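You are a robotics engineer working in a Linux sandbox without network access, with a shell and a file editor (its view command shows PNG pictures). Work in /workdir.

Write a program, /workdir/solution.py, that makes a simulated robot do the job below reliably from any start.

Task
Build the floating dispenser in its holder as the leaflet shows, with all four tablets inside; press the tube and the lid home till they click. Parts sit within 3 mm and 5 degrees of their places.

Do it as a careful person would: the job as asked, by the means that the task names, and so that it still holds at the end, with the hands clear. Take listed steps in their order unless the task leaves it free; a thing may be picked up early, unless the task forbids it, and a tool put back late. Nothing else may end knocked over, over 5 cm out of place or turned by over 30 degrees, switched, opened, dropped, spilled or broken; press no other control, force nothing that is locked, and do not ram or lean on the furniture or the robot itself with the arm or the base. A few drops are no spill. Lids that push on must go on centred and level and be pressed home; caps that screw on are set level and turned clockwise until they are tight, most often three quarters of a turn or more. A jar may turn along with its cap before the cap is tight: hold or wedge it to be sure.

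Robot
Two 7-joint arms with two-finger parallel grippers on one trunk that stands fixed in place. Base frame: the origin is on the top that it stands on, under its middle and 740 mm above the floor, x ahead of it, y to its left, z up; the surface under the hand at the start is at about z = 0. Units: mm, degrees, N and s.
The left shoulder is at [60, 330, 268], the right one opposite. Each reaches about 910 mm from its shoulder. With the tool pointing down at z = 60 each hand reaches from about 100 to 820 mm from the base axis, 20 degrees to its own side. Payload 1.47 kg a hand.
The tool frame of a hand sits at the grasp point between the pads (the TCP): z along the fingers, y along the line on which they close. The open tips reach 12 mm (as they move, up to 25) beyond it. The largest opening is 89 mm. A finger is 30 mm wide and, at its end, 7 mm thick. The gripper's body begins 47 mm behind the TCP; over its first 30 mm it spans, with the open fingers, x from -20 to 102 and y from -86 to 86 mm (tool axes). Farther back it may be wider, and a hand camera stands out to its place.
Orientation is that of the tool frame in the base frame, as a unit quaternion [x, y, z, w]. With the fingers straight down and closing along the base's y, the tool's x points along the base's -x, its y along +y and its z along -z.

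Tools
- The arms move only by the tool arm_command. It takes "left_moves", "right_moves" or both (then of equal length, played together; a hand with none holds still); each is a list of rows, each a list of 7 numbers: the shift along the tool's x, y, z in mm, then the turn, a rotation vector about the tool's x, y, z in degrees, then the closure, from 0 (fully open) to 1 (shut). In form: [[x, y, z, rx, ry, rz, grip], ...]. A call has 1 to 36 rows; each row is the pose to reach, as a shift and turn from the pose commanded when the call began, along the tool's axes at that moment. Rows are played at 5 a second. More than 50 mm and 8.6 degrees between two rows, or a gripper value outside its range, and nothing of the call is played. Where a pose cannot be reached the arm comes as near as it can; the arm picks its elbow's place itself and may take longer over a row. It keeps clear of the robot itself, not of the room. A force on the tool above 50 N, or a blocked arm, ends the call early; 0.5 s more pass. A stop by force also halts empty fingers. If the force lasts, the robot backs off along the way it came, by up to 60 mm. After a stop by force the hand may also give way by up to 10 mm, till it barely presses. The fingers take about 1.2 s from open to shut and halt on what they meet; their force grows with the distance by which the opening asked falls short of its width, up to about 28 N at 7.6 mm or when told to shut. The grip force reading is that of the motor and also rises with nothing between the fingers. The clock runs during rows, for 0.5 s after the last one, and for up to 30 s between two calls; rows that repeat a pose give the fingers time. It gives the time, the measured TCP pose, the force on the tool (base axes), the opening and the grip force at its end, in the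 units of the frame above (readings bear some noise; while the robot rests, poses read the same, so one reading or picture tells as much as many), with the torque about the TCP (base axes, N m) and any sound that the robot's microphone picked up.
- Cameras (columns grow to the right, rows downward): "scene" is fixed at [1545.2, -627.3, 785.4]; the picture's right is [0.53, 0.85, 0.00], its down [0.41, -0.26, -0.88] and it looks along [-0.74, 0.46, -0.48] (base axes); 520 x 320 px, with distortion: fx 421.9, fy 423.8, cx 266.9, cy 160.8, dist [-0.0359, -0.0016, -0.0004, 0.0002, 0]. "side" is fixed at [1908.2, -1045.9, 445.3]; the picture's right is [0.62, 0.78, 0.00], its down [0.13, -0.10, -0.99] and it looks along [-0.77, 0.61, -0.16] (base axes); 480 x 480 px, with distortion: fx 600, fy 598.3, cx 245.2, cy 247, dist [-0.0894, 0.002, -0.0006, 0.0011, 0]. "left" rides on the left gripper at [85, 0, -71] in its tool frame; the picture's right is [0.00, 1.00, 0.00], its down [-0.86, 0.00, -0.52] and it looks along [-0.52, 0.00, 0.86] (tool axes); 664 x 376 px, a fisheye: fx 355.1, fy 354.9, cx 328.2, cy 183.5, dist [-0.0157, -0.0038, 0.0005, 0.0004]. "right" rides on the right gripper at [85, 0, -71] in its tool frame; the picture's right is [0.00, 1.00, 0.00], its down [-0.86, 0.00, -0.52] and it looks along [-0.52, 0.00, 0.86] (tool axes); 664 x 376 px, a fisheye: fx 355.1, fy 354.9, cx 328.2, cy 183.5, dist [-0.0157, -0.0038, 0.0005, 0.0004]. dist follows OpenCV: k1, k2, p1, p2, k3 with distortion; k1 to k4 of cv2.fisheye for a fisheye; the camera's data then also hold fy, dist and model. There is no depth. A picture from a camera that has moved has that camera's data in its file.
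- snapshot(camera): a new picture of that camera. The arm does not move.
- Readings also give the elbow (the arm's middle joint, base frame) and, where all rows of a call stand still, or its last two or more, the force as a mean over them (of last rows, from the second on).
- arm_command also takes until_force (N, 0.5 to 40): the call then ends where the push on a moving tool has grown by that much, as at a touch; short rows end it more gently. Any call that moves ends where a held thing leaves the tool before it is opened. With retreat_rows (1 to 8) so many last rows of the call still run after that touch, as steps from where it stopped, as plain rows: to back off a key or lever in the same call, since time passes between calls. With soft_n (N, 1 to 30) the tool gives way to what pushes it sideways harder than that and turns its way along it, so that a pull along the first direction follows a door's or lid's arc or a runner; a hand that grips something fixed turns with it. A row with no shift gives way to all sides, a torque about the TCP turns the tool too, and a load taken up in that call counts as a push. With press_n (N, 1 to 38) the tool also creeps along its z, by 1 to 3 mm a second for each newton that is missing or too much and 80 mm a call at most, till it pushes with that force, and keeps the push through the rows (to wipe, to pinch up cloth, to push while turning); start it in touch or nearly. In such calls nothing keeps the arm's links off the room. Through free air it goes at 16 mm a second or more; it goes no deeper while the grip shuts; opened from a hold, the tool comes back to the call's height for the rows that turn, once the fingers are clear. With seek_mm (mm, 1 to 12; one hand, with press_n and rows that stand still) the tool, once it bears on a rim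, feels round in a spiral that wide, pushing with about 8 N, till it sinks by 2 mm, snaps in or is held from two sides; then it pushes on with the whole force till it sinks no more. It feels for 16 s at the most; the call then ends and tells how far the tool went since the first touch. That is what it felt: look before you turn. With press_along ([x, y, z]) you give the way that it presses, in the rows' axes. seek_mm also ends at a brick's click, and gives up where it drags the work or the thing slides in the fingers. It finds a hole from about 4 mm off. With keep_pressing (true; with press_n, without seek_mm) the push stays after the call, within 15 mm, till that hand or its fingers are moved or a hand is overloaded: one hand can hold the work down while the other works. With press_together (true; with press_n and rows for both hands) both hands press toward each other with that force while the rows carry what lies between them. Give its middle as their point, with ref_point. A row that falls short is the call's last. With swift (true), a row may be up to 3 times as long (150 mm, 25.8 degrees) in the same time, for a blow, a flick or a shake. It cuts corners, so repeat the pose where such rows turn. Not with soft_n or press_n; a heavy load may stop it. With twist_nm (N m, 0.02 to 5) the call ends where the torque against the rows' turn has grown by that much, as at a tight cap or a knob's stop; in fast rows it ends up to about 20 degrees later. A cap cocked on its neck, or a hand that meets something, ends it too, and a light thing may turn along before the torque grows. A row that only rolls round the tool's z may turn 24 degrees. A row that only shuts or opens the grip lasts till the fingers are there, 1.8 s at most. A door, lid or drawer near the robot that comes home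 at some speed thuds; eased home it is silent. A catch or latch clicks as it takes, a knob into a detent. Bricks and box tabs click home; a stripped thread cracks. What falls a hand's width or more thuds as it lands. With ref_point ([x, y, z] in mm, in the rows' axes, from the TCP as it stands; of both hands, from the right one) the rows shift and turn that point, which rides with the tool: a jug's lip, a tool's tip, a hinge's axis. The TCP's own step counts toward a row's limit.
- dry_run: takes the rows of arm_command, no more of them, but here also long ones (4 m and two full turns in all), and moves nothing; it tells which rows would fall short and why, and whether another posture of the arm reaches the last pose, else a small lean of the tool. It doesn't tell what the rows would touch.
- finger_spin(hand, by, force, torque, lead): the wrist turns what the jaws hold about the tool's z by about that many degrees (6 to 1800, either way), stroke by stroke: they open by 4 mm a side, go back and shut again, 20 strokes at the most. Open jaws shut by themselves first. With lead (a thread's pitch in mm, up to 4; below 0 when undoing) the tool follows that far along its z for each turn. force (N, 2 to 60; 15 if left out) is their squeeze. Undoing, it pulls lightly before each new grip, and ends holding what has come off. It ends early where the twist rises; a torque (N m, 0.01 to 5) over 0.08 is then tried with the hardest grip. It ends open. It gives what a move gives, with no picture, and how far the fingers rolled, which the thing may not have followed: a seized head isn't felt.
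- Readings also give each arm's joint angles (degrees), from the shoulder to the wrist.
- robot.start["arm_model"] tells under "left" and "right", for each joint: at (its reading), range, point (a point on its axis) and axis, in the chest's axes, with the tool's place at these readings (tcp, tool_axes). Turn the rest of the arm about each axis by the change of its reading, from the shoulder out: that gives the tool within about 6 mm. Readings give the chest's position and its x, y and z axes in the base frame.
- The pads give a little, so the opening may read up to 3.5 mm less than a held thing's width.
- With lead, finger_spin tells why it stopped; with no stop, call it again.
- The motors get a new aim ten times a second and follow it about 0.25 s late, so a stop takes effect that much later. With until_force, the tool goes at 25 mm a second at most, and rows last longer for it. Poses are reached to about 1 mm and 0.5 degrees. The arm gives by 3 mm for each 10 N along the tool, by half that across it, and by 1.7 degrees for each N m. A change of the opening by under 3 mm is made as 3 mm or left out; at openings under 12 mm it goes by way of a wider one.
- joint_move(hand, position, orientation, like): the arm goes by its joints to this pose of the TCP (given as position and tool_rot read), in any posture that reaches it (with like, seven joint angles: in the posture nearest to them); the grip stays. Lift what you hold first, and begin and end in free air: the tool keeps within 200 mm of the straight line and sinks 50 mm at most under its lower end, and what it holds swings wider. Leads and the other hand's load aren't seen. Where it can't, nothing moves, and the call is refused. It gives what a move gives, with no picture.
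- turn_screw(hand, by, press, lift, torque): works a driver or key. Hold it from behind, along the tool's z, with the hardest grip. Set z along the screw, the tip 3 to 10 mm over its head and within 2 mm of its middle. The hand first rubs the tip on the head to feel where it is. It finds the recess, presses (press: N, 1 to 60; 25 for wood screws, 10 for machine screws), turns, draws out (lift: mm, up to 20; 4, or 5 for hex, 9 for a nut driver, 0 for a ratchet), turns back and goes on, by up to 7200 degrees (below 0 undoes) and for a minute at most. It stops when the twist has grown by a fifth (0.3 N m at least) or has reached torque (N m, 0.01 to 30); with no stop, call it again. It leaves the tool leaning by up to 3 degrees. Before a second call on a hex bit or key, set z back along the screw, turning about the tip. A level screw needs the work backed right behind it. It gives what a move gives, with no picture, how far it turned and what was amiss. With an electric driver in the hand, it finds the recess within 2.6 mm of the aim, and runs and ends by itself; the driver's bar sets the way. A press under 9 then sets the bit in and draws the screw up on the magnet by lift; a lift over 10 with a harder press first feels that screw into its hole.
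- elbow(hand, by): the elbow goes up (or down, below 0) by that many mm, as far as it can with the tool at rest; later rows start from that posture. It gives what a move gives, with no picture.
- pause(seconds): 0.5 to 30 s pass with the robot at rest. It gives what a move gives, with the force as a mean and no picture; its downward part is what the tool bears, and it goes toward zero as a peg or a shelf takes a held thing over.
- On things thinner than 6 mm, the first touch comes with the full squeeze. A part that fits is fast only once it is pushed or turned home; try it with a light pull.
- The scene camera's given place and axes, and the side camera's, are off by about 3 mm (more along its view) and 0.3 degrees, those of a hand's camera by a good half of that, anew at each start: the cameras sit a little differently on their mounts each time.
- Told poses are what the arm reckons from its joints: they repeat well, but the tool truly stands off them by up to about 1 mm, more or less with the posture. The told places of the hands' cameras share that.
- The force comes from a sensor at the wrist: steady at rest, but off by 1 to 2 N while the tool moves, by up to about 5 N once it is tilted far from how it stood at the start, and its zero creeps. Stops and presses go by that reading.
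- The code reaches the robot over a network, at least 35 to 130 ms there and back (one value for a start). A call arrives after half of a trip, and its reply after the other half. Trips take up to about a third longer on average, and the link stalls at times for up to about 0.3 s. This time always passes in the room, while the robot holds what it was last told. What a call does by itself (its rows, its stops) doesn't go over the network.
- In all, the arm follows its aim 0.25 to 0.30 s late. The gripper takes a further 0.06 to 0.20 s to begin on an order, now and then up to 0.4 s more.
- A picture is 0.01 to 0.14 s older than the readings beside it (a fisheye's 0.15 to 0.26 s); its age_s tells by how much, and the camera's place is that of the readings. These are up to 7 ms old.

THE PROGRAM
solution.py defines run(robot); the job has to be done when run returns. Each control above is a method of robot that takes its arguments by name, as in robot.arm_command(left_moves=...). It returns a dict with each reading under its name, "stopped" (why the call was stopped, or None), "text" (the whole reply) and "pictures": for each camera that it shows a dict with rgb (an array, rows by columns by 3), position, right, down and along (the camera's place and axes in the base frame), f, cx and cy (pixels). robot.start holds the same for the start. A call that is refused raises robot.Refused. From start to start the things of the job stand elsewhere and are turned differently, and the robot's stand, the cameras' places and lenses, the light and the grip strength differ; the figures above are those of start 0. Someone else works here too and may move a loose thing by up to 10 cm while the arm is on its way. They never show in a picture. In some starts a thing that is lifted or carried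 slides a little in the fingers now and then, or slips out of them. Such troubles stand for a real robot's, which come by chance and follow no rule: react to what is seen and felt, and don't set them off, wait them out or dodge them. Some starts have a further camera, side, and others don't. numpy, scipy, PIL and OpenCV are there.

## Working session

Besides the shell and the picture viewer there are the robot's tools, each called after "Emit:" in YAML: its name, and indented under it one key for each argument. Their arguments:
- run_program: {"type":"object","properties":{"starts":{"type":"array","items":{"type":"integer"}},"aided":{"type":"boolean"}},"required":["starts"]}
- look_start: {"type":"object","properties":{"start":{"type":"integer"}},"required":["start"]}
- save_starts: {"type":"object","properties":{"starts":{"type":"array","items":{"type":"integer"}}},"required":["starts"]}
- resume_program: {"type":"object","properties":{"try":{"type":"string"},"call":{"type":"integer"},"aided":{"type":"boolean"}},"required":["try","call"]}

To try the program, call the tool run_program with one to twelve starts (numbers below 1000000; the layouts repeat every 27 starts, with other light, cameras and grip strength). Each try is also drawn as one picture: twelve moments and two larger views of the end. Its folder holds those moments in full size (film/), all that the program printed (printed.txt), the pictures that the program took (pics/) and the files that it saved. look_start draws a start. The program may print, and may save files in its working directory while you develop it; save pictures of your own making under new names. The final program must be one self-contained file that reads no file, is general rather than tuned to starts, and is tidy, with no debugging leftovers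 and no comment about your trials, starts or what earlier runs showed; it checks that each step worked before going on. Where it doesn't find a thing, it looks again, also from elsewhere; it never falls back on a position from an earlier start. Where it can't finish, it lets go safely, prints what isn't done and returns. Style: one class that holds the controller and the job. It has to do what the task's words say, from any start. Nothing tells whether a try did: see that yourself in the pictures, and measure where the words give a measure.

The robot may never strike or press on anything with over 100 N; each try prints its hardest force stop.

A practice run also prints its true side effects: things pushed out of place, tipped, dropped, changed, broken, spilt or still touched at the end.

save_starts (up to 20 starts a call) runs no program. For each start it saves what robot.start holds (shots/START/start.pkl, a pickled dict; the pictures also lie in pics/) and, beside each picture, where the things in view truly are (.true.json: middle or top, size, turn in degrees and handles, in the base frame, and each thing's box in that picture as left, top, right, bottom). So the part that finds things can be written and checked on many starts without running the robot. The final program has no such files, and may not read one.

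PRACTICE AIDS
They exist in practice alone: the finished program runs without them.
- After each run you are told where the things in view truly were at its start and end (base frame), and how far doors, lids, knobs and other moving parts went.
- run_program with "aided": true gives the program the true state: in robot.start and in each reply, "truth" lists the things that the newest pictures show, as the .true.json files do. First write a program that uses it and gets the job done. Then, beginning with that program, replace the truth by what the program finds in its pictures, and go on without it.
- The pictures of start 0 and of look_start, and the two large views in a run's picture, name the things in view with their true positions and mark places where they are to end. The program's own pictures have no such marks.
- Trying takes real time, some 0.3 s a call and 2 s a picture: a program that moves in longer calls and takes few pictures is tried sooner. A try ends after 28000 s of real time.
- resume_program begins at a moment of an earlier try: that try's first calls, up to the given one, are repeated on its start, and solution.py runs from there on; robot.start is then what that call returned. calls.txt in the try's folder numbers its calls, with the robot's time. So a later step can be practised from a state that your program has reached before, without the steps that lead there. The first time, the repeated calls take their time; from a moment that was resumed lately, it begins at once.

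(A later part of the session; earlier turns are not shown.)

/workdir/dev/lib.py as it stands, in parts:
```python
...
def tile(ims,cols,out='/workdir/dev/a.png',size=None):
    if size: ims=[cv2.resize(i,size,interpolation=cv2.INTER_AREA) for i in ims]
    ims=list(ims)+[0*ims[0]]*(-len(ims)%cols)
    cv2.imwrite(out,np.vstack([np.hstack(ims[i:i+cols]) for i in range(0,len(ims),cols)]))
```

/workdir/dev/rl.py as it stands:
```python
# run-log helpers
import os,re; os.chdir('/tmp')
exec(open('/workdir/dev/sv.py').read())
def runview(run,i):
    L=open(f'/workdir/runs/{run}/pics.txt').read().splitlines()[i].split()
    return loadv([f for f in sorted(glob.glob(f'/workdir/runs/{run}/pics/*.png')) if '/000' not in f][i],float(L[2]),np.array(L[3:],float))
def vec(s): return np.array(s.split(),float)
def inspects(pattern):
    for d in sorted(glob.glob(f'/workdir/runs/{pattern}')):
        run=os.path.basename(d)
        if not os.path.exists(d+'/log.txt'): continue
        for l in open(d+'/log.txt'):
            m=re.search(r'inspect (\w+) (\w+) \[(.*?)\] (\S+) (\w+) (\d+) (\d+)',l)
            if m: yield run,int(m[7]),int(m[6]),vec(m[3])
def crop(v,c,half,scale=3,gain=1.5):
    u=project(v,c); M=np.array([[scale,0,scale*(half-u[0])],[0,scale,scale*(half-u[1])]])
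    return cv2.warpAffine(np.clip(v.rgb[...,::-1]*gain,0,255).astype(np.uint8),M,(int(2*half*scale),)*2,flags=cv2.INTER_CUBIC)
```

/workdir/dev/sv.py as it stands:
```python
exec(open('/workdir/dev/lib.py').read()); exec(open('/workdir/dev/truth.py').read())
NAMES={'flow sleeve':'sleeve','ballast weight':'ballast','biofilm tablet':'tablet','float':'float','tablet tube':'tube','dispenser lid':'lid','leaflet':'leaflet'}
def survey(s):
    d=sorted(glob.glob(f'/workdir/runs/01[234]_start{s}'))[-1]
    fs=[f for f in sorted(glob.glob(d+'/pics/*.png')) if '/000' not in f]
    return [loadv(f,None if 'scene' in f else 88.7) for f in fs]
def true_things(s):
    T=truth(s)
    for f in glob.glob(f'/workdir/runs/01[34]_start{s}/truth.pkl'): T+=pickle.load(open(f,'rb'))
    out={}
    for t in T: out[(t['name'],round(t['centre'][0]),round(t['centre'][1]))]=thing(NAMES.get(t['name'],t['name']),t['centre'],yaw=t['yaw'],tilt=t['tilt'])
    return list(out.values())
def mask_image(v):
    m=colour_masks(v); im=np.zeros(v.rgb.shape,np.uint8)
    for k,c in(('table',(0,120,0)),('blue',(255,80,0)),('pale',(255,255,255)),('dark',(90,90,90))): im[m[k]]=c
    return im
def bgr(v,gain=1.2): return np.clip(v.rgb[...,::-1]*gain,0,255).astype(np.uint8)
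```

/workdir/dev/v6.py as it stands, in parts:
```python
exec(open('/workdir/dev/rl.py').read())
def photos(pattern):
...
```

Emit:
run_program:
  starts: [1,5,7,8,17,19,20,22]
  aided: true

```text
start 1: the program ran to its end; ended at 174 s after 97 calls; force stops 0; side effects: none; picture: runs/040_start1/film.png
truly, at the start (base frame, mm): flow sleeve middle [218.0, 137.0, 29.0], turned 70.0 degrees; ballast weight middle [161.0, -51.0, 7.0], turned -75.0 degrees; biofilm tablet middle [395.0, 154.0, 8.0], turned 99.0 degrees; biofilm tablet middle [257.0, -175.0, 8.0], turned 176.0 degrees; biofilm tablet middle [200.0, -272.0, 8.0], turned -127.0 degrees; biofilm tablet middle [400.0, 57.0, 8.0], turned -58.0 degrees; float middle [521.0, 242.0, 19.0], turned 170.0 degrees; tablet tube middle [435.0, -187.0, 27.0], turned -89.0 degrees; dispenser lid middle [230.0, 19.0, 9.0], turned -20.0 degrees; leaflet middle [654.0, -173.0, 133.0], turned -91.0 degrees
truly, at the end (base frame, mm): flow sleeve middle [201.0, -232.0, 26.0], turned -93.0 degrees; ballast weight middle [160.0, -51.0, 7.0], turned -75.0 degrees; biofilm tablet middle [395.0, 154.0, 8.0], turned 99.0 degrees; biofilm tablet middle [257.0, -175.0, 8.0], turned 176.0 degrees; biofilm tablet middle [200.0, -272.0, 8.0], turned -127.0 degrees; biofilm tablet middle [400.0, 57.0, 8.0], turned -58.0 degrees; float middle [521.0, 242.0, 19.0], turned 170.0 degrees; tablet tube middle [435.0, -187.0, 27.0], turned -89.0 degrees; dispenser lid middle [229.0, 22.0, 9.0], turned -20.0 degrees
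  72.9 s  dropped sleeve r=16 v=60
Stopped: the sleeve can't be taken where it is.
Not done: the sleeve is not in; the ballast is not in; the tube is not in; the tablet is not in; the tablet is not in; the tablet is not in; the tablet is not in; the float is not in; the lid is not in.

start 5: the program ran to its end; ended at 658 s after 341 calls; force stops 0; side effects: none; picture: runs/040_start5/film.png
truly, at the start (base frame, mm): flow sleeve middle [600.0, -149.0, 29.0], turned 51.0 degrees; ballast weight middle [446.0, 150.0, 7.0], turned -81.0 degrees; biofilm tablet middle [366.0, 99.0, 8.0], turned -66.0 degrees; biofilm tablet middle [277.0, -45.0, 8.0], turned -143.0 degrees; biofilm tablet middle [425.0, -24.0, 8.0], turned -21.0 degrees; biofilm tablet middle [452.0, 65.0, 8.0], turned -99.0 degrees; float middle [664.0, 155.0, 19.0], turned 148.0 degrees; tablet tube middle [780.0, -164.0, 27.0], turned 11.0 degrees; dispenser lid middle [447.0, -164.0, 9.0], turned -77.0 degrees; leaflet middle [415.0, -384.0, 133.0], turned -174.0 degrees
truly, at the end (base frame, mm): flow sleeve middle [550.0, -31.0, 41.0], turned 70.0 degrees; ballast weight middle [549.0, -31.0, 23.0], turned -111.0 degrees; biofilm tablet middle [366.0, 99.0, 8.0], turned -66.0 degrees; biofilm tablet middle [277.0, -45.0, 8.0], turned -143.0 degrees; biofilm tablet middle [419.0, -27.0, 8.0], turned -23.0 degrees; biofilm tablet middle [452.0, 65.0, 8.0], turned -99.0 degrees; float middle [664.0, 155.0, 19.0], turned 148.0 degrees; tablet tube middle [468.0, -38.0, 27.0], turned -12.0 degrees; dispenser lid middle [442.0, -167.0, 9.0], turned -78.0 degrees; leaflet middle [415.0, -384.0, 133.0], turned -174.0 degrees
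  75.6 s  dropped sleeve r=29 v=125
 325.6 s  dropped ballast r=45 v=60
 488.1 s  dropped tube r=10 v=60
Stopped: the tube can't be taken where it is.
Not done: the tube is not in; the tablet is not in; the tablet is not in; the tablet is not in; the tablet is not in; the float is not in; the lid is not in.

start 7: the program ran to its end; ended at 1108 s after 659 calls; force stops 0; side effects: none; picture: runs/040_start7/film.png
truly, at the start (base frame, mm): flow sleeve middle [478.0, 115.0, 29.0], turned 83.0 degrees; ballast weight middle [286.0, -80.0, 7.0], turned -10.0 degrees; biofilm tablet middle [738.0, -78.0, 8.0], turned 157.0 degrees; biofilm tablet middle [364.0, -22.0, 8.0], turned 163.0 degrees; biofilm tablet middle [400.0, -200.0, 8.0], turned 113.0 degrees; biofilm tablet middle [673.0, 33.0, 8.0], turned 80.0 degrees; float middle [268.0, 158.0, 19.0], turned 56.0 degrees; tablet tube middle [595.0, -194.0, 27.0], turned 150.0 degrees; dispenser lid middle [623.0, 113.0, 9.0], turned 33.0 degrees; leaflet middle [592.0, 342.0, 133.0], turned 1.0 degrees
truly, at the end (base frame, mm): flow sleeve middle [501.0, -20.0, 41.0], turned 95.0 degrees; ballast weight middle [500.0, -20.0, 23.0], turned -135.0 degrees; biofilm tablet middle [501.0, -19.0, 103.0], turned 174.0 degrees; biofilm tablet middle [501.0, -21.0, 42.0], turned 155.0 degrees; biofilm tablet middle [500.0, -20.0, 68.0], turned 79.0 degrees; biofilm tablet middle [500.0, -20.0, 129.0], turned 18.0 degrees; float middle [315.0, 134.0, 19.0], turned 80.0 degrees; tablet tube middle [501.0, -20.0, 93.0], turned -140.0 degrees; dispenser lid middle [623.0, 113.0, 9.0], turned 33.0 degrees; leaflet middle [592.0, 342.0, 133.0], turned 1.0 degrees
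  69.4 s  dropped sleeve r=52 v=60
 180.1 s  dropped ballast r=48 v=125
 333.5 s  dropped tube r=33 v=0
 502.5 s  dropped tablet r=44 v=0
 666.8 s  dropped tablet r=39 v=0
 880.3 s  dropped float r=12 v=60
Stopped: the fingers closed to 0.0 mm, which is no float.
Not done: the float is not in; the lid is not in.

start 8: the program ran to its end; ended at 1342 s after 742 calls; force stops 0; side effects: none; picture: runs/040_start8/film.png
truly, at the start (base frame, mm): flow sleeve middle [278.0, 209.0, 29.0], turned -65.0 degrees; ballast weight middle [206.0, 128.0, 7.0], turned 165.0 degrees; biofilm tablet middle [196.0, 208.0, 8.0], turned 28.0 degrees; biofilm tablet middle [467.0, -17.0, 8.0], turned -26.0 degrees; biofilm tablet middle [443.0, 50.0, 8.0], turned -128.0 degrees; biofilm tablet middle [381.0, -183.0, 8.0], turned 157.0 degrees; float middle [231.0, 375.0, 19.0], turned 173.0 degrees; tablet tube middle [170.0, -56.0, 27.0], turned -146.0 degrees; dispenser lid middle [369.0, 203.0, 9.0], turned 17.0 degrees; leaflet middle [639.0, 16.0, 133.0], turned -87.0 degrees
truly, at the end (base frame, mm): flow sleeve middle [329.0, 50.0, 41.0], turned 83.0 degrees; ballast weight middle [330.0, 49.0, 23.0], turned 114.0 degrees; biofilm tablet middle [328.0, 49.0, 74.0], turned -117.0 degrees; biofilm tablet middle [329.0, 50.0, 90.0], turned 109.0 degrees; biofilm tablet middle [329.0, 50.0, 58.0], turned -120.0 degrees; biofilm tablet middle [329.0, 48.0, 42.0], turned 144.0 degrees; float middle [340.0, 174.0, 19.0], turned -106.0 degrees; tablet tube middle [329.0, 50.0, 93.0], turned 151.0 degrees; dispenser lid middle [415.0, 206.0, 9.0], turned 14.0 degrees
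  76.9 s  dropped sleeve r=36 v=125
 333.2 s  dropped ballast r=10 v=0
 431.6 s  dropped tube r=43 v=125
 588.6 s  dropped tablet r=53 v=0
 737.2 s  dropped tablet r=47 v=0
1098.9 s  dropped float r=16 v=60
Stopped: the float is not where or as it was seen.
Not done: the float is not in; the lid is not in.

start 17: the program ran to its end; ended at 613 s after 354 calls; force stops 0; side effects: none; picture: runs/040_start17/film.png
truly, at the start (base frame, mm): flow sleeve middle [629.0, -6.0, 29.0], turned -115.0 degrees; ballast weight middle [493.0, -167.0, 7.0], turned 121.0 degrees; biofilm tablet middle [686.0, -189.0, 8.0], turned -55.0 degrees; biofilm tablet middle [436.0, -81.0, 8.0], turned -7.0 degrees; biofilm tablet middle [549.0, 13.0, 8.0], turned -81.0 degrees; biofilm tablet middle [547.0, 95.0, 8.0], turned 24.0 degrees; float middle [176.0, 24.0, 19.0], turned -22.0 degrees; tablet tube middle [352.0, 141.0, 27.0], turned 56.0 degrees; dispenser lid middle [485.0, 191.0, 9.0], turned -75.0 degrees; leaflet middle [506.0, 366.0, 133.0], turned 7.0 degrees
truly, at the end (base frame, mm): flow sleeve middle [450.0, 30.0, 41.0], turned 135.0 degrees; ballast weight middle [202.0, -88.0, 16.0], turned -9.0 degrees; biofilm tablet middle [686.0, -189.0, 8.0], turned -55.0 degrees; biofilm tablet middle [446.0, -99.0, 8.0], turned -20.0 degrees; biofilm tablet middle [565.0, -2.0, 8.0], turned -80.0 degrees; biofilm tablet middle [547.0, 95.0, 8.0], turned 24.0 degrees; float middle [176.0, 24.0, 19.0], turned -22.0 degrees; tablet tube middle [352.0, 141.0, 27.0], turned 56.0 degrees; dispenser lid middle [485.0, 191.0, 9.0], turned -75.0 degrees; leaflet middle [506.0, 366.0, 133.0], turned 7.0 degrees
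 112.5 s  dropped sleeve r=50 v=0
 372.6 s  dropped ballast r=11 v=125
Stopped: the fingers closed to 0.0 mm, which is no ballast.
Not done: the ballast is not in; the tube is not in; the tablet is not in; the tablet is not in; the tablet is not in; the tablet is not in; the float is not in; the lid is not in.

start 19: the program ran to its end; ended at 1153 s after 716 calls; force stops 0; side effects: none; picture: runs/040_start19/film.png
truly, at the start (base frame, mm): flow sleeve middle [602.0, -115.0, 29.0], turned -101.0 degrees; ballast weight middle [368.0, -92.0, 7.0], turned -141.0 degrees; biofilm tablet middle [478.0, 173.0, 8.0], turned 157.0 degrees; biofilm tablet middle [666.0, -37.0, 8.0], turned -145.0 degrees; biofilm tablet middle [726.0, -180.0, 8.0], turned -49.0 degrees; biofilm tablet middle [602.0, -44.0, 8.0], turned 178.0 degrees; float middle [202.0, -63.0, 19.0], turned 35.0 degrees; tablet tube middle [283.0, 110.0, 27.0], turned 85.0 degrees; dispenser lid middle [603.0, 160.0, 9.0], turned -90.0 degrees
truly, at the end (base frame, mm): flow sleeve middle [551.0, 29.0, 41.0], turned 139.0 degrees; ballast weight middle [551.0, 30.0, 23.0], turned -136.0 degrees; biofilm tablet middle [550.0, 29.0, 42.0], turned 153.0 degrees; biofilm tablet middle [550.0, 28.0, 58.0], turned -139.0 degrees; biofilm tablet middle [551.0, 28.0, 74.0], turned 1.0 degrees; biofilm tablet middle [550.0, 31.0, 90.0], turned -178.0 degrees; float middle [401.0, 24.0, 19.0], turned -145.0 degrees; tablet tube middle [551.0, 29.0, 93.0], turned -158.0 degrees; dispenser lid middle [603.0, 160.0, 9.0], turned -90.0 degrees
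  68.7 s  dropped sleeve r=50 v=0
 352.0 s  dropped ballast r=59 v=125
 635.2 s  dropped tablet r=10 v=125
 782.8 s  dropped tablet r=50 v=0
 918.9 s  dropped float r=19 v=60
Stopped: the float is not where or as it was seen.
Not done: the float is not in; the lid is not in.

start 20: the program ran to its end; ended at 1053 s after 612 calls; force stops 0; side effects: none; picture: runs/040_start20/film.png
truly, at the start (base frame, mm): flow sleeve middle [720.0, 122.0, 29.0], turned -130.0 degrees; ballast weight middle [624.0, -202.0, 7.0], turned 125.0 degrees; biofilm tablet middle [435.0, -203.0, 8.0], turned -99.0 degrees; biofilm tablet middle [313.0, -36.0, 8.0], turned -7.0 degrees; biofilm tablet middle [205.0, 34.0, 8.0], turned 73.0 degrees; biofilm tablet middle [212.0, 190.0, 8.0], turned -82.0 degrees; float middle [674.0, -63.0, 19.0], turned 116.0 degrees; tablet tube middle [505.0, 199.0, 27.0], turned 154.0 degrees; dispenser lid middle [297.0, -133.0, 9.0], turned -131.0 degrees; leaflet middle [475.0, -354.0, 133.0], turned 180.0 degrees
truly, at the end (base frame, mm): flow sleeve middle [449.0, -30.0, 41.0], turned -145.0 degrees; ballast weight middle [448.0, -31.0, 23.0], turned 35.0 degrees; biofilm tablet middle [448.0, -30.0, 90.0], turned -73.0 degrees; biofilm tablet middle [449.0, -31.0, 58.0], turned 8.0 degrees; biofilm tablet middle [448.0, -30.0, 42.0], turned 87.0 degrees; biofilm tablet middle [449.0, -30.0, 74.0], turned -128.0 degrees; float middle [687.0, -52.0, 19.0], turned -55.0 degrees; tablet tube middle [449.0, -30.0, 93.0], turned 65.0 degrees; dispenser lid middle [297.0, -133.0, 9.0], turned -131.0 degrees; leaflet middle [475.0, -354.0, 133.0], turned 180.0 degrees
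  79.9 s  dropped sleeve r=53 v=0
 232.6 s  dropped ballast r=56 v=0
 402.2 s  dropped tube r=26 v=60
 566.3 s  dropped tablet r=20 v=0
 831.2 s  dropped float r=31 v=60
Stopped: the fingers closed to 0.0 mm, which is no float.
Not done: the float is not in; the lid is not in.

start 22: the program ran to its end; ended at 1078 s after 627 calls; force stops 0; side effects: none; picture: runs/040_start22/film.png
truly, at the start (base frame, mm): flow sleeve middle [504.0, -298.0, 29.0], turned 120.0 degrees; ballast weight middle [272.0, -200.0, 7.0], turned 133.0 degrees; biofilm tablet middle [334.0, -71.0, 8.0], turned -115.0 degrees; biofilm tablet middle [482.0, -57.0, 8.0], turned -74.0 degrees; biofilm tablet middle [548.0, -157.0, 8.0], turned 165.0 degrees; biofilm tablet middle [642.0, -244.0, 8.0], turned -32.0 degrees; float middle [191.0, 208.0, 19.0], turned 11.0 degrees; tablet tube middle [192.0, -78.0, 27.0], turned 59.0 degrees; dispenser lid middle [462.0, -440.0, 9.0], turned 1.0 degrees; leaflet middle [682.0, 12.0, 133.0], turned -55.0 degrees
truly, at the end (base frame, mm): flow sleeve middle [411.0, -156.0, 41.0], turned 141.0 degrees; ballast weight middle [411.0, -156.0, 23.0], turned -141.0 degrees; biofilm tablet middle [411.0, -157.0, 74.0], turned -160.0 degrees; biofilm tablet middle [412.0, -156.0, 90.0], turned -26.0 degrees; biofilm tablet middle [411.0, -157.0, 42.0], turned 161.0 degrees; biofilm tablet middle [411.0, -157.0, 58.0], turned -11.0 degrees; float middle [411.0, -156.0, 123.0], turned -66.0 degrees; tablet tube middle [411.0, -156.0, 93.0], turned 173.0 degrees; dispenser lid middle [411.0, -156.0, 151.0], turned 131.0 degrees
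  77.3 s  dropped sleeve r=18 v=0
 224.3 s  dropped ballast r=26 v=0
 423.9 s  dropped tube r=31 v=0
 581.1 s  dropped tablet r=48 v=0
 711.6 s  dropped tablet r=12 v=0
 771.5 s  dropped float r=56 v=60
 903.8 s  dropped lid r=9 v=0
Done: the dispenser is built.
```

```bash
cd /workdir; for s in 1 5 7 8 17 19 20 22; do echo "== $s"; grep -E "dropped|fallen|truth|refit" runs/040_start$s/log.txt | sed -e "s/'name': //; s/'centre': //; s/'foot_top_z.*//; s/'yaw': //" | cut -c1-130; done; sed -n '/the tube is in/,/dropped float/p' runs/040_start7/log.txt | grep -E "held|down|inspect|heard|is in|grip" | cut -c1-150
```

```text
== 1
  72.9  . dropped sleeve 16.41 12
 130.6  . fallen sleeve 5 19
== 5
  75.6  . dropped sleeve 28.98 25
 135.7  . fallen sleeve 5 19 [ 520.14 -165.51   25.63] [-0.66 -0.75  0.02] 0.74 3 False
 135.7  . truth {'flow sleeve', [520.0, -165.0, 26.0], -41.0, 'tilt': 90, 
 325.6  . dropped ballast 45.33 12
 375.6  . fallen ballast 4 52 [563.82  31.65  13.88] [-0.01  0.54  0.84] 0.65 3 True
 375.6  . truth {'ballast weight', [564.0, 32.0, 15.0], -101.0, 'tilt': 39, 
 382.6  . refit [564.8   31.71  13.  ] [0.01 0.55 0.83] 0.63 53
 488.1  . dropped tube 10.18 12
 533.6  . fallen tube 5 74 [471.01 -30.05  21.31] [-0.03 -0.97  0.26] 0.35 3 False
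 533.6  . truth {'tablet tube', [468.0, -38.0, 27.0], -12.0, 'tilt': 85, 
 609.5  . fallen tube 5 82 [479.09   9.41  23.11] [ 0.18  0.91 -0.37] 0.34 3 False
 609.5  . truth {'tablet tube', [468.0, -38.0, 27.0], -12.0, 'tilt': 85, 
== 7
  69.4  . dropped sleeve 52.06 12
 113.5  . fallen sleeve 4 18 [483.53  78.26  29.39] [-0.   -0.01  1.  ] 0.76 3 False
 113.5  . truth {'flow sleeve', [484.0, 79.0, 29.0], 34.0, 'tilt': 0, 
 180.1  . dropped ballast 48.19 25
 226.2  . fallen ballast 5 39 [390.5  -34.68   7.06] [0.03 0.   1.  ] 0.8 3 False
 226.2  . truth {'ballast weight', [390.0, -34.0, 7.0], -58.0, 'tilt': 0, 
 333.5  . dropped tube 33.42 0
 367.5  . fallen tube 4 60 [ 457.22 -141.37   45.97] [0.2  0.77 0.61] 0.34 3 True
 367.5  . truth {'tablet tube', [443.0, -176.0, 27.0], 27.0, 'tilt': 85, 
 390.8  . refit [ 457.21 -141.4    45.94] [0.2  0.77 0.61] 0.34 61
 502.5  . dropped tablet 44.03 0
 555.5  . fallen tablet 5 81 [478.61  98.11 194.44] [-0.77  0.64  0.02] 0.35 2 True
 555.5  . truth {'biofilm tablet', [351.0, -18.0, 8.0], 169.0, 'tilt': 0, 
 555.5  . truth {'biofilm tablet', [411.0, -176.0, 8.0], 142.0, 'tilt': 0, 
 555.5  . truth {'biofilm tablet', [673.0, 33.0, 8.0], 80.0, 'tilt': 0, 
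 568.4  . refit [479.08  98.34 194.4 ] [-0.77  0.64  0.  ] 0.34 82
 666.8  . dropped tablet 38.75 0
 775.1  . fallen tablet 4 110 [526.54  47.67 186.65] [ 0.52 -0.49  0.7 ] 0.36 2 True
 775.1  . truth {'biofilm tablet', [500.0, -17.0, 104.0], 173.0, 'tilt': 91, 
 775.1  . truth {'biofilm tablet', [500.0, -20.0, 42.0], 155.0, 'tilt': 0, 
 775.1  . truth {'biofilm tablet', [500.0, -20.0, 68.0], 79.0, 'tilt': 90, 
 785.4  . refit [526.38  47.41 186.86] [ 0.52 -0.49  0.7 ] 0.27 111
 880.3  . dropped float 12.09 12
 929.9  . fallen float 4 129 [470.2   91.62 139.8 ] [ 0.02 -0.59 -0.8 ] 0.63 3 True
 943.9  . refit [470.11  91.61 139.81] [ 0.02 -0.59 -0.8 ] 0.58 130
1084.1  . fallen float 4 149 [ 619.29 -150.62  209.94] [ 0.4  -0.24 -0.88] 0.6 2 True
1092.5  . refit [ 618.86 -150.32  210.01] [ 0.41 -0.24 -0.88] 0.15 150
== 8
  76.9  . dropped sleeve 35.72 25
 126.1  . fallen sleeve 4 18 [297.15 178.09  29.15] [-0.    0.01 -1.  ] 0.89 3 False
 126.1  . truth {'flow sleeve', [297.0, 178.0, 29.0], 115.0, 'tilt': 180, 
 333.2  . dropped ballast 10.1 0
 431.6  . dropped tube 43.26 25
 479.5  . fallen tube 5 60 [378.06 -99.79  22.16] [ 0.65 -0.72  0.22] 0.42 3 False
 479.5  . truth {'tablet tube', [378.0, -94.0, 27.0], -147.0, 'tilt': 85, 
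 588.6  . dropped tablet 53.41 0
 627.6  . fallen tablet 4 79 [465.48 184.02 212.22] [0.38 0.08 0.92] 0.35 2 True
 627.6  . truth {'biofilm tablet', [382.0, 34.0, 20.0], -31.0, 'tilt': 0, 
 627.6  . truth {'biofilm tablet', [443.0, 50.0, 8.0], -128.0, 'tilt': 0, 
 637.7  . refit [465.63 184.97 211.71] [0.39 0.1  0.91] 0.22 80
 737.2  . dropped tablet 47.34 0
 790.7  . fallen tablet 5 100 [185.83 151.71 203.31] [0.39 0.92 0.04] 0.23 3 True
 790.7  . truth {'biofilm tablet', [397.0, 165.0, 8.0], -48.0, 'tilt': 0, 
 790.7  . truth {'biofilm tablet', [382.0, 34.0, 20.0], -31.0, 'tilt': 0, 
 790.7  . truth {'biofilm tablet', [329.0, 51.0, 58.0], -120.0, 'tilt': 0, 
 790.7  . truth {'biofilm tablet', [329.0, 50.0, 42.0], 144.0, 'tilt': 0, 
 878.3  . fallen tablet 4 120 [194.06 148.03 188.63] [-0.   -0.98  0.19] 0.39 2 True
 878.3  . truth {'biofilm tablet', [329.0, 49.0, 74.0], -117.0, 'tilt': 0, 
 878.3  . truth {'biofilm tablet', [382.0, 34.0, 20.0], -31.0, 'tilt': 0, 
 878.3  . truth {'biofilm tablet', [330.0, 51.0, 58.0], -119.0, 'tilt': 0, 
 878.3  . truth {'biofilm tablet', [329.0, 49.0, 42.0], 144.0, 'tilt': 0, 
 900.4  . refit [193.6  148.16 189.24] [-0.   -0.98  0.2 ] 0.31 121
 972.5  . fallen tablet 5 130 [382.69  34.64  20.12] [-0.02 -0.    1.  ] 0.63 3 True
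 972.5  . truth {'biofilm tablet', [329.0, 49.0, 74.0], -117.0, 'tilt': 0, 
 972.5  . truth {'biofilm tablet', [382.0, 34.0, 20.0], -31.0, 'tilt': 0, 
 972.5  . truth {'biofilm tablet', [330.0, 51.0, 58.0], -119.0, 'tilt': 0, 
 972.5  . truth {'biofilm tablet', [329.0, 49.0, 42.0], 144.0, 'tilt': 0, 
 993.6  . refit [382.47  34.82  20.43] [-0. -0.  1.] 0.67 131
1098.9  . dropped float 16.37 12
1147.5  . fallen float 4 151 [334.64 167.6   53.99] [ 0.06  0.25 -0.97] 0.71 3 True
1147.5  . truth {'float', [340.0, 174.0, 19.0], -106.0, 'tilt': 180, 
1160.6  . refit [334.82 167.54  54.9 ] [ 0.07  0.24 -0.97] 0.78 152
1278.4  . fallen float 5 172 [338.13 166.72  57.61] [ 0.03  0.25 -0.97] 0.83 3 True
1278.4  . truth {'float', [340.0, 174.0, 19.0], -106.0, 'tilt': 180, 
1293.5  . refit [338.13 166.77  57.9 ] [ 0.03  0.24 -0.97] 0.73 173
== 17
 112.5  . dropped sleeve 50.23 0
 161.6  . fallen sleeve 4 28 [521.08  24.42  37.79] [-0.62 -0.02 -0.79] 0.72 3 True
 161.6  . truth {'flow sleeve', [521.0, 24.0, 38.0], -110.0, 'tilt': 37, 
 186.5  . refit [521.28  24.36  37.49] [-0.62 -0.02 -0.78] 0.64 29
 372.6  . dropped ballast 11.26 25
 428.9  . fallen ballast 5 64 [552.55  13.44  11.31] [0.27 0.12 0.96] 0.5 3 True
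 439.6  . refit [551.22  13.41  12.57] [0.26 0.13 0.96] 0.38 65
 590.1  . fallen ballast 5 91 [430.9  144.19  84.21] [-0.08  0.61  0.79] 0.59 2 True
 595.7  . refit [430.31 142.74  85.25] [-0.08  0.61  0.79] 0.46 92
== 19
  68.7  . dropped sleeve 50.17 0
 115.4  . fallen sleeve 4 18
 352.0  . dropped ballast 59.25 25
 391.2  . fallen ballast 4 62 [601.79 -42.61  12.95] [ 0.07 -0.31  0.95] 0.52 3 True
 391.2  . truth {'ballast weight', [473.0, 12.0, 7.0], -135.0, 'tilt': 0, 
 398.7  . refit [602.2  -43.27  12.77] [ 0.08 -0.34  0.94] 0.38 63
 576.4  . fallen tube 5 87
 576.4  . truth {'tablet tube', [390.0, 97.0, 63.0], -137.0, 'tilt': 0, 
 635.2  . dropped tablet 10.31 25
 690.8  . fallen tablet 4 102 [ 432.81 -101.69  171.15] [-0.   -0.48  0.88] 0.35 2 True
 690.8  . truth {'biofilm tablet', [478.0, 173.0, 8.0], 157.0, 'tilt': 0, 
 690.8  . truth {'biofilm tablet', [666.0, -37.0, 8.0], -145.0, 'tilt': 0, 
 690.8  . truth {'biofilm tablet', [525.0, -134.0, 8.0], -166.0, 'tilt': 0, 
 700.7  . refit [ 432.83 -101.75  171.11] [-0.   -0.48  0.88] 0.24 103
 782.8  . dropped tablet 50.39 0
 832.9  . fallen tablet 5 122 [555.42 -79.59   8.18] [0.03 0.04 1.  ] 0.58 3 False
 832.9  . truth {'biofilm tablet', [549.0, 29.0, 42.0], 153.0, 'tilt': 0, 
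 832.9  . truth {'biofilm tablet', [549.0, 29.0, 58.0], -139.0, 'tilt': 0, 
 832.9  . truth {'biofilm tablet', [555.0, -80.0, 8.0], -170.0, 'tilt': 0, 
 918.9  . dropped float 18.67 12
 964.3  . fallen float 4 140 [417.44  16.09  38.15] [-0.92  0.28 -0.27] 0.54 3 False
 964.3  . truth {'float', [401.0, 24.0, 19.0], -145.0, 'tilt': 180, 
== 20
  79.9  . dropped sleeve 52.9 0
 124.9  . fallen sleeve 5 19
 232.6  . dropped ballast 56.41 0
 281.5  . fallen ballast 5 47 [ 362.03 -153.35   86.66] [ 0.01 -0.56  0.83] 0.52 2 True
 281.5  . truth {'ballast weight', [466.0, -143.0, 7.0], 59.0, 'tilt': 180, 
 290.9  . refit [ 361.82 -153.56   86.53] [ 0.01 -0.56  0.83] 0.33 48
 402.2  . dropped tube 26.02 12
 455.6  . fallen tube 5 69 [459.6   92.43  23.82] [-0.03  0.99  0.1 ] 0.36 3 False
 455.6  . truth {'tablet tube', [458.0, 117.0, 27.0], 177.0, 'tilt': 85, 
 566.3  . dropped tablet 20.38 0
 630.7  . fallen tablet 5 89 [339.5  -37.92   7.34] [ 0.   -0.01  1.  ] 0.64 3 False
 630.7  . truth {'biofilm tablet', [435.0, -203.0, 8.0], -99.0, 'tilt': 0, 
 630.7  . truth {'biofilm tablet', [339.0, -39.0, 8.0], -8.0, 'tilt': 0, 
 724.2  . fallen tablet 4 104 [ 463.29 -122.53    6.62] [ 0.01 -0.02  1.  ] 0.66 3 False
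 724.2  . truth {'biofilm tablet', [464.0, -122.0, 8.0], -85.0, 'tilt': 0, 
 724.2  . truth {'biofilm tablet', [449.0, -31.0, 58.0], 7.0, 'tilt': 0, 
 724.2  . truth {'biofilm tablet', [449.0, -31.0, 42.0], 86.0, 'tilt': 0, 
 831.2  . dropped float 30.51 12
 875.4  . fallen float 5 124 [ 508.34 -157.49  134.19] [-0.7  -0.65 -0.3 ] 0.42 3 True
 895.9  . refit [ 508.96 -155.84  136.76] [-0.69 -0.66 -0.29] 0.19 125
1024.7  . fallen float 5 144 [348.09  99.41 204.1 ] [-0.   -0.52 -0.85] 0.54 2 True
1033.9  . refit [348.11  99.39 204.12] [-0.   -0.52 -0.85] 0.34 145
== 22
  77.3  . dropped sleeve 18.42 0
 134.1  . fallen sleeve 5 19 [ 418.63 -170.9    63.13] [-0.  0.  1.] 0.73 3 True
 134.1  . truth {'flow sleeve', [419.0, -171.0, 63.0], 138.0, 'tilt': 0, 
 154.5  . refit [ 418.69 -171.13   63.  ] [-0.    0.01  1.  ] 0.7 20
 224.3  . dropped ballast 25.58 0
 276.8  . fallen ballast 5 42 [ 351.33 -203.2     6.07] [0.03 0.01 1.  ] 0.67 3 False
 276.8  . truth {'ballast weight', [352.0, -203.0, 7.0], 179.0, 'tilt': 0, 
 423.9  . dropped tube 30.95 0
 458.0  . fallen tube 4 66 [527.18 -65.19 111.72] [ 0.8  -0.14 -0.58] 0.28 3 True
 581.1  . dropped tablet 47.95 0
 631.0  . fallen tablet 4 85 [544.84 -35.29 144.43] [0.24 0.45 0.86] 0.29 3 True
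 631.0  . truth {'biofilm tablet', [334.0, -71.0, 8.0], -115.0, 'tilt': 0, 
 631.0  . truth {'biofilm tablet', [502.0, -23.0, 8.0], 5.0, 'tilt': 180, 
 631.0  . truth {'biofilm tablet', [548.0, -157.0, 8.0], 165.0, 'tilt': 0, 
 711.6  . dropped tablet 12.06 0
 771.5  . dropped float 56.2 12
 817.7  . fallen float 5 112 [ 290.54 -213.86   18.76] [-0. -0.  1.] 0.79 3 False
 817.7  . truth {'float', [292.0, -215.0, 19.0], -56.0, 'tilt': 0, 
 903.8  . dropped lid 8.53 0
 956.2  . fallen lid 5 129
 487.2 s  the tube is in
 496.6  . grip tablet 35.5 25.8 [-0.68 -0.06  0.64]
 498.1  . held tablet [ 0.07  0.23 24.55] [0.23 0.23 0.65] 0.2 0.54 35.5 73
 502.5  . heard : thud
 510.6  . inspect right tube [499.39 -18.71  92.75] 0.58 tablet 4 74 False 7.55 [0.06]
 513.2  . inspect right tube [499.26 -19.8   92.67] 0.67 tablet 4 75 False 19.05 [0.06]
 515.4  . inspect right tube [499.27 -19.45  92.53] 0.84 tablet 4 76 False 27.8 [0.06]
 575.9  . grip tablet 0.0 20.5 [-0.01 -0.23  0.42]
 586.9  . inspect right tube [499.2  -19.71  92.71] 0.7 tube 3 83 True
 598.3  . grip tablet 35.5 25.0 [-0.54  0.18  0.34]
 599.7  . held tablet [-0.31  0.02 24.05] [0.09 0.02 0.44] 0.02 0.61 35.5 85
 602.9  . held tablet [-0.07  0.1  24.13] [0.24 0.08 0.08] 0.21 0.68 35.1 86
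 610.0  . down tablet [-0.04 -0.08 -0.06] [0.  0.3 0.7] True
 612.5  . heard : thud
 615.8  . inspect right tube [499.05 -19.54  92.53] 0.67 tablet 4 87 True 4.55 [0.46]
 615.8 s  the tablet is in
 625.2  . grip tablet 35.5 26.2 [ 0.18 -0.16  0.34]
 626.6  . held tablet [-0.11  0.11 23.51] [-0.3   0.11 -0.09] 0.2 0.62 35.5 89
 630.0  . held tablet [-0.03  0.14 23.95] [0.08 0.04 0.44] 0.75 0.7 35.5 90
 637.2  . down tablet [0.49 0.3  0.04] [-0.4  0.1  1. ] True
 639.9  . heard : thud
 642.4  . inspect right tube [499.69 -20.28  92.62] 0.92 tablet 5 91 True -7.45 [0.48]
 642.4 s  the tablet is in
 652.7  . inspect left tube [500.13 -19.42  92.67] 0.6 tablet 5 92 True 3.55 [0.49]
 661.9  . grip tablet 35.5 26.3 [ 0.1  -0.82  0.84]
 663.5  . held tablet [-0.82  0.12 22.68] [-0.54  0.12 -1.43] 0.65 0.68 35.5 94
 666.8  . heard : thud
 673.4  . inspect left tube [501.   -18.81  92.49] 0.51 tablet 6 95 True -8.7 [0.48]
 673.4 s  the tablet is in
 699.1  . grip tablet 35.5 26.1 [ 0.04 -0.16  0.53]
 700.5  . held tablet [-3.65 -0.   22.86] [-0.29 -0.    0.3 ] -12.88 0.82 35.5 98
 702.4  . held tablet [-3.73 -0.02 23.28] [-0.07 -0.02  0.43] -12.81 0.79 35.5 99
 713.9  . inspect right tube [499.37 -19.27  92.41] 0.7 tablet 6 100 False -19.2 [0.51]
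 723.2  . grip tablet 35.1 26.4 [-0.19  0.04 -0.06]
 724.7  . held tablet [-0.55  0.43 23.18] [-0.52  0.43 -0.02] 0.4 0.7 35.1 102
 728.3  . held tablet [-0.49  0.15 23.24] [ 0.06 -0.28  0.06] 0.29 0.63 35.1 103
 735.4  . down tablet [ 0.57 -0.08 -0.06] [-0.2 -0.2  1. ] True
 740.6  . inspect right tube [499.89 -19.94  92.53] 0.65 tablet 7 104 False -11.45 [0.43]
 742.8  . inspect right tube [499.72 -19.44  92.88] 0.57 tablet 7 105 False -13.95 [0.44]
 746.6  . inspect right tube [499.32 -19.51  92.62] 0.66 tablet 7 106 False -12.2 [0.43]
 791.5  . grip tablet 0.0 20.9 [ 0.71 -0.48 -0.05]
 819.4  . grip tablet 35.5 26.5 [ 0.29  0.41 -0.27]
 821.0  . held tablet [ 3.21 -0.21 21.55] [-0.18 -0.21 -0.17] 14.53 0.76 35.5 114
 823.1  . held tablet [ 2.95  0.23 21.69] [-0.26  0.44  0.13] 14.55 0.78 35.5 115
 833.0  . inspect right tube [500.07 -19.9   92.6 ] 0.78 tablet 6 116 True -0.45 [0.44]
 842.1  . grip tablet 35.9 24.6 [-0.01  0.46  0.14]
 843.5  . held tablet [-0.08 -0.24 23.9 ] [ 0.17 -0.24  0.49] 0.51 0.64 35.9 118
 847.8  . held tablet [ 0.35 -0.04 23.65] [ 0.44  0.2  -0.25] 0.62 0.63 35.9 119
 855.0  . down tablet [ 0.23 -0.06  0.04] [-0.1 -0.1  0.6] True
 860.3  . inspect right tube [499.88 -19.55  92.79] 0.6 tablet 7 120 True 3.3 [0.45]
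 860.3 s  the tablet is in
 872.3  . grip float 56.2 25.8 [-0.18  0.36 -0.19]
 873.7  . held float [ 0.11 -0.14 30.5 ] [ 0.24 -0.14  1.  ] -0.76 0.73 56.2 122
```

```bash
cd /workdir; cat > /tmp/t5.py <<'EOF'
exec(open('/workdir/dev/rl.py').read())
ims=[]
for i in (87,90,91,92,95,100,104,120):
    v=runview('040_start7',i); im=crop(v,np.array([500,-20,150.]),70,2.4,1.6); cv2.putText(im,str(i),(5,20),0,.6,(0,255,255),2); ims.append(im)
tile(ims,4)
EOF
python /tmp/t5.py; grep -E " (63[0-9]|64[0-3])\.[0-9]" runs/040_start7/calls.txt
```

```text
375 630.0 s arm_command
376 630.1 s snapshot
377 631.4 s arm_command
378 632.4 s arm_command
379 633.4 s arm_command
380 634.4 s arm_command
381 635.5 s arm_command
382 637.2 s arm_command
383 638.2 s arm_command
384 639.9 s arm_command
385 641.1 s arm_command
386 642.4 s arm_command
387 642.4 s snapshot
```

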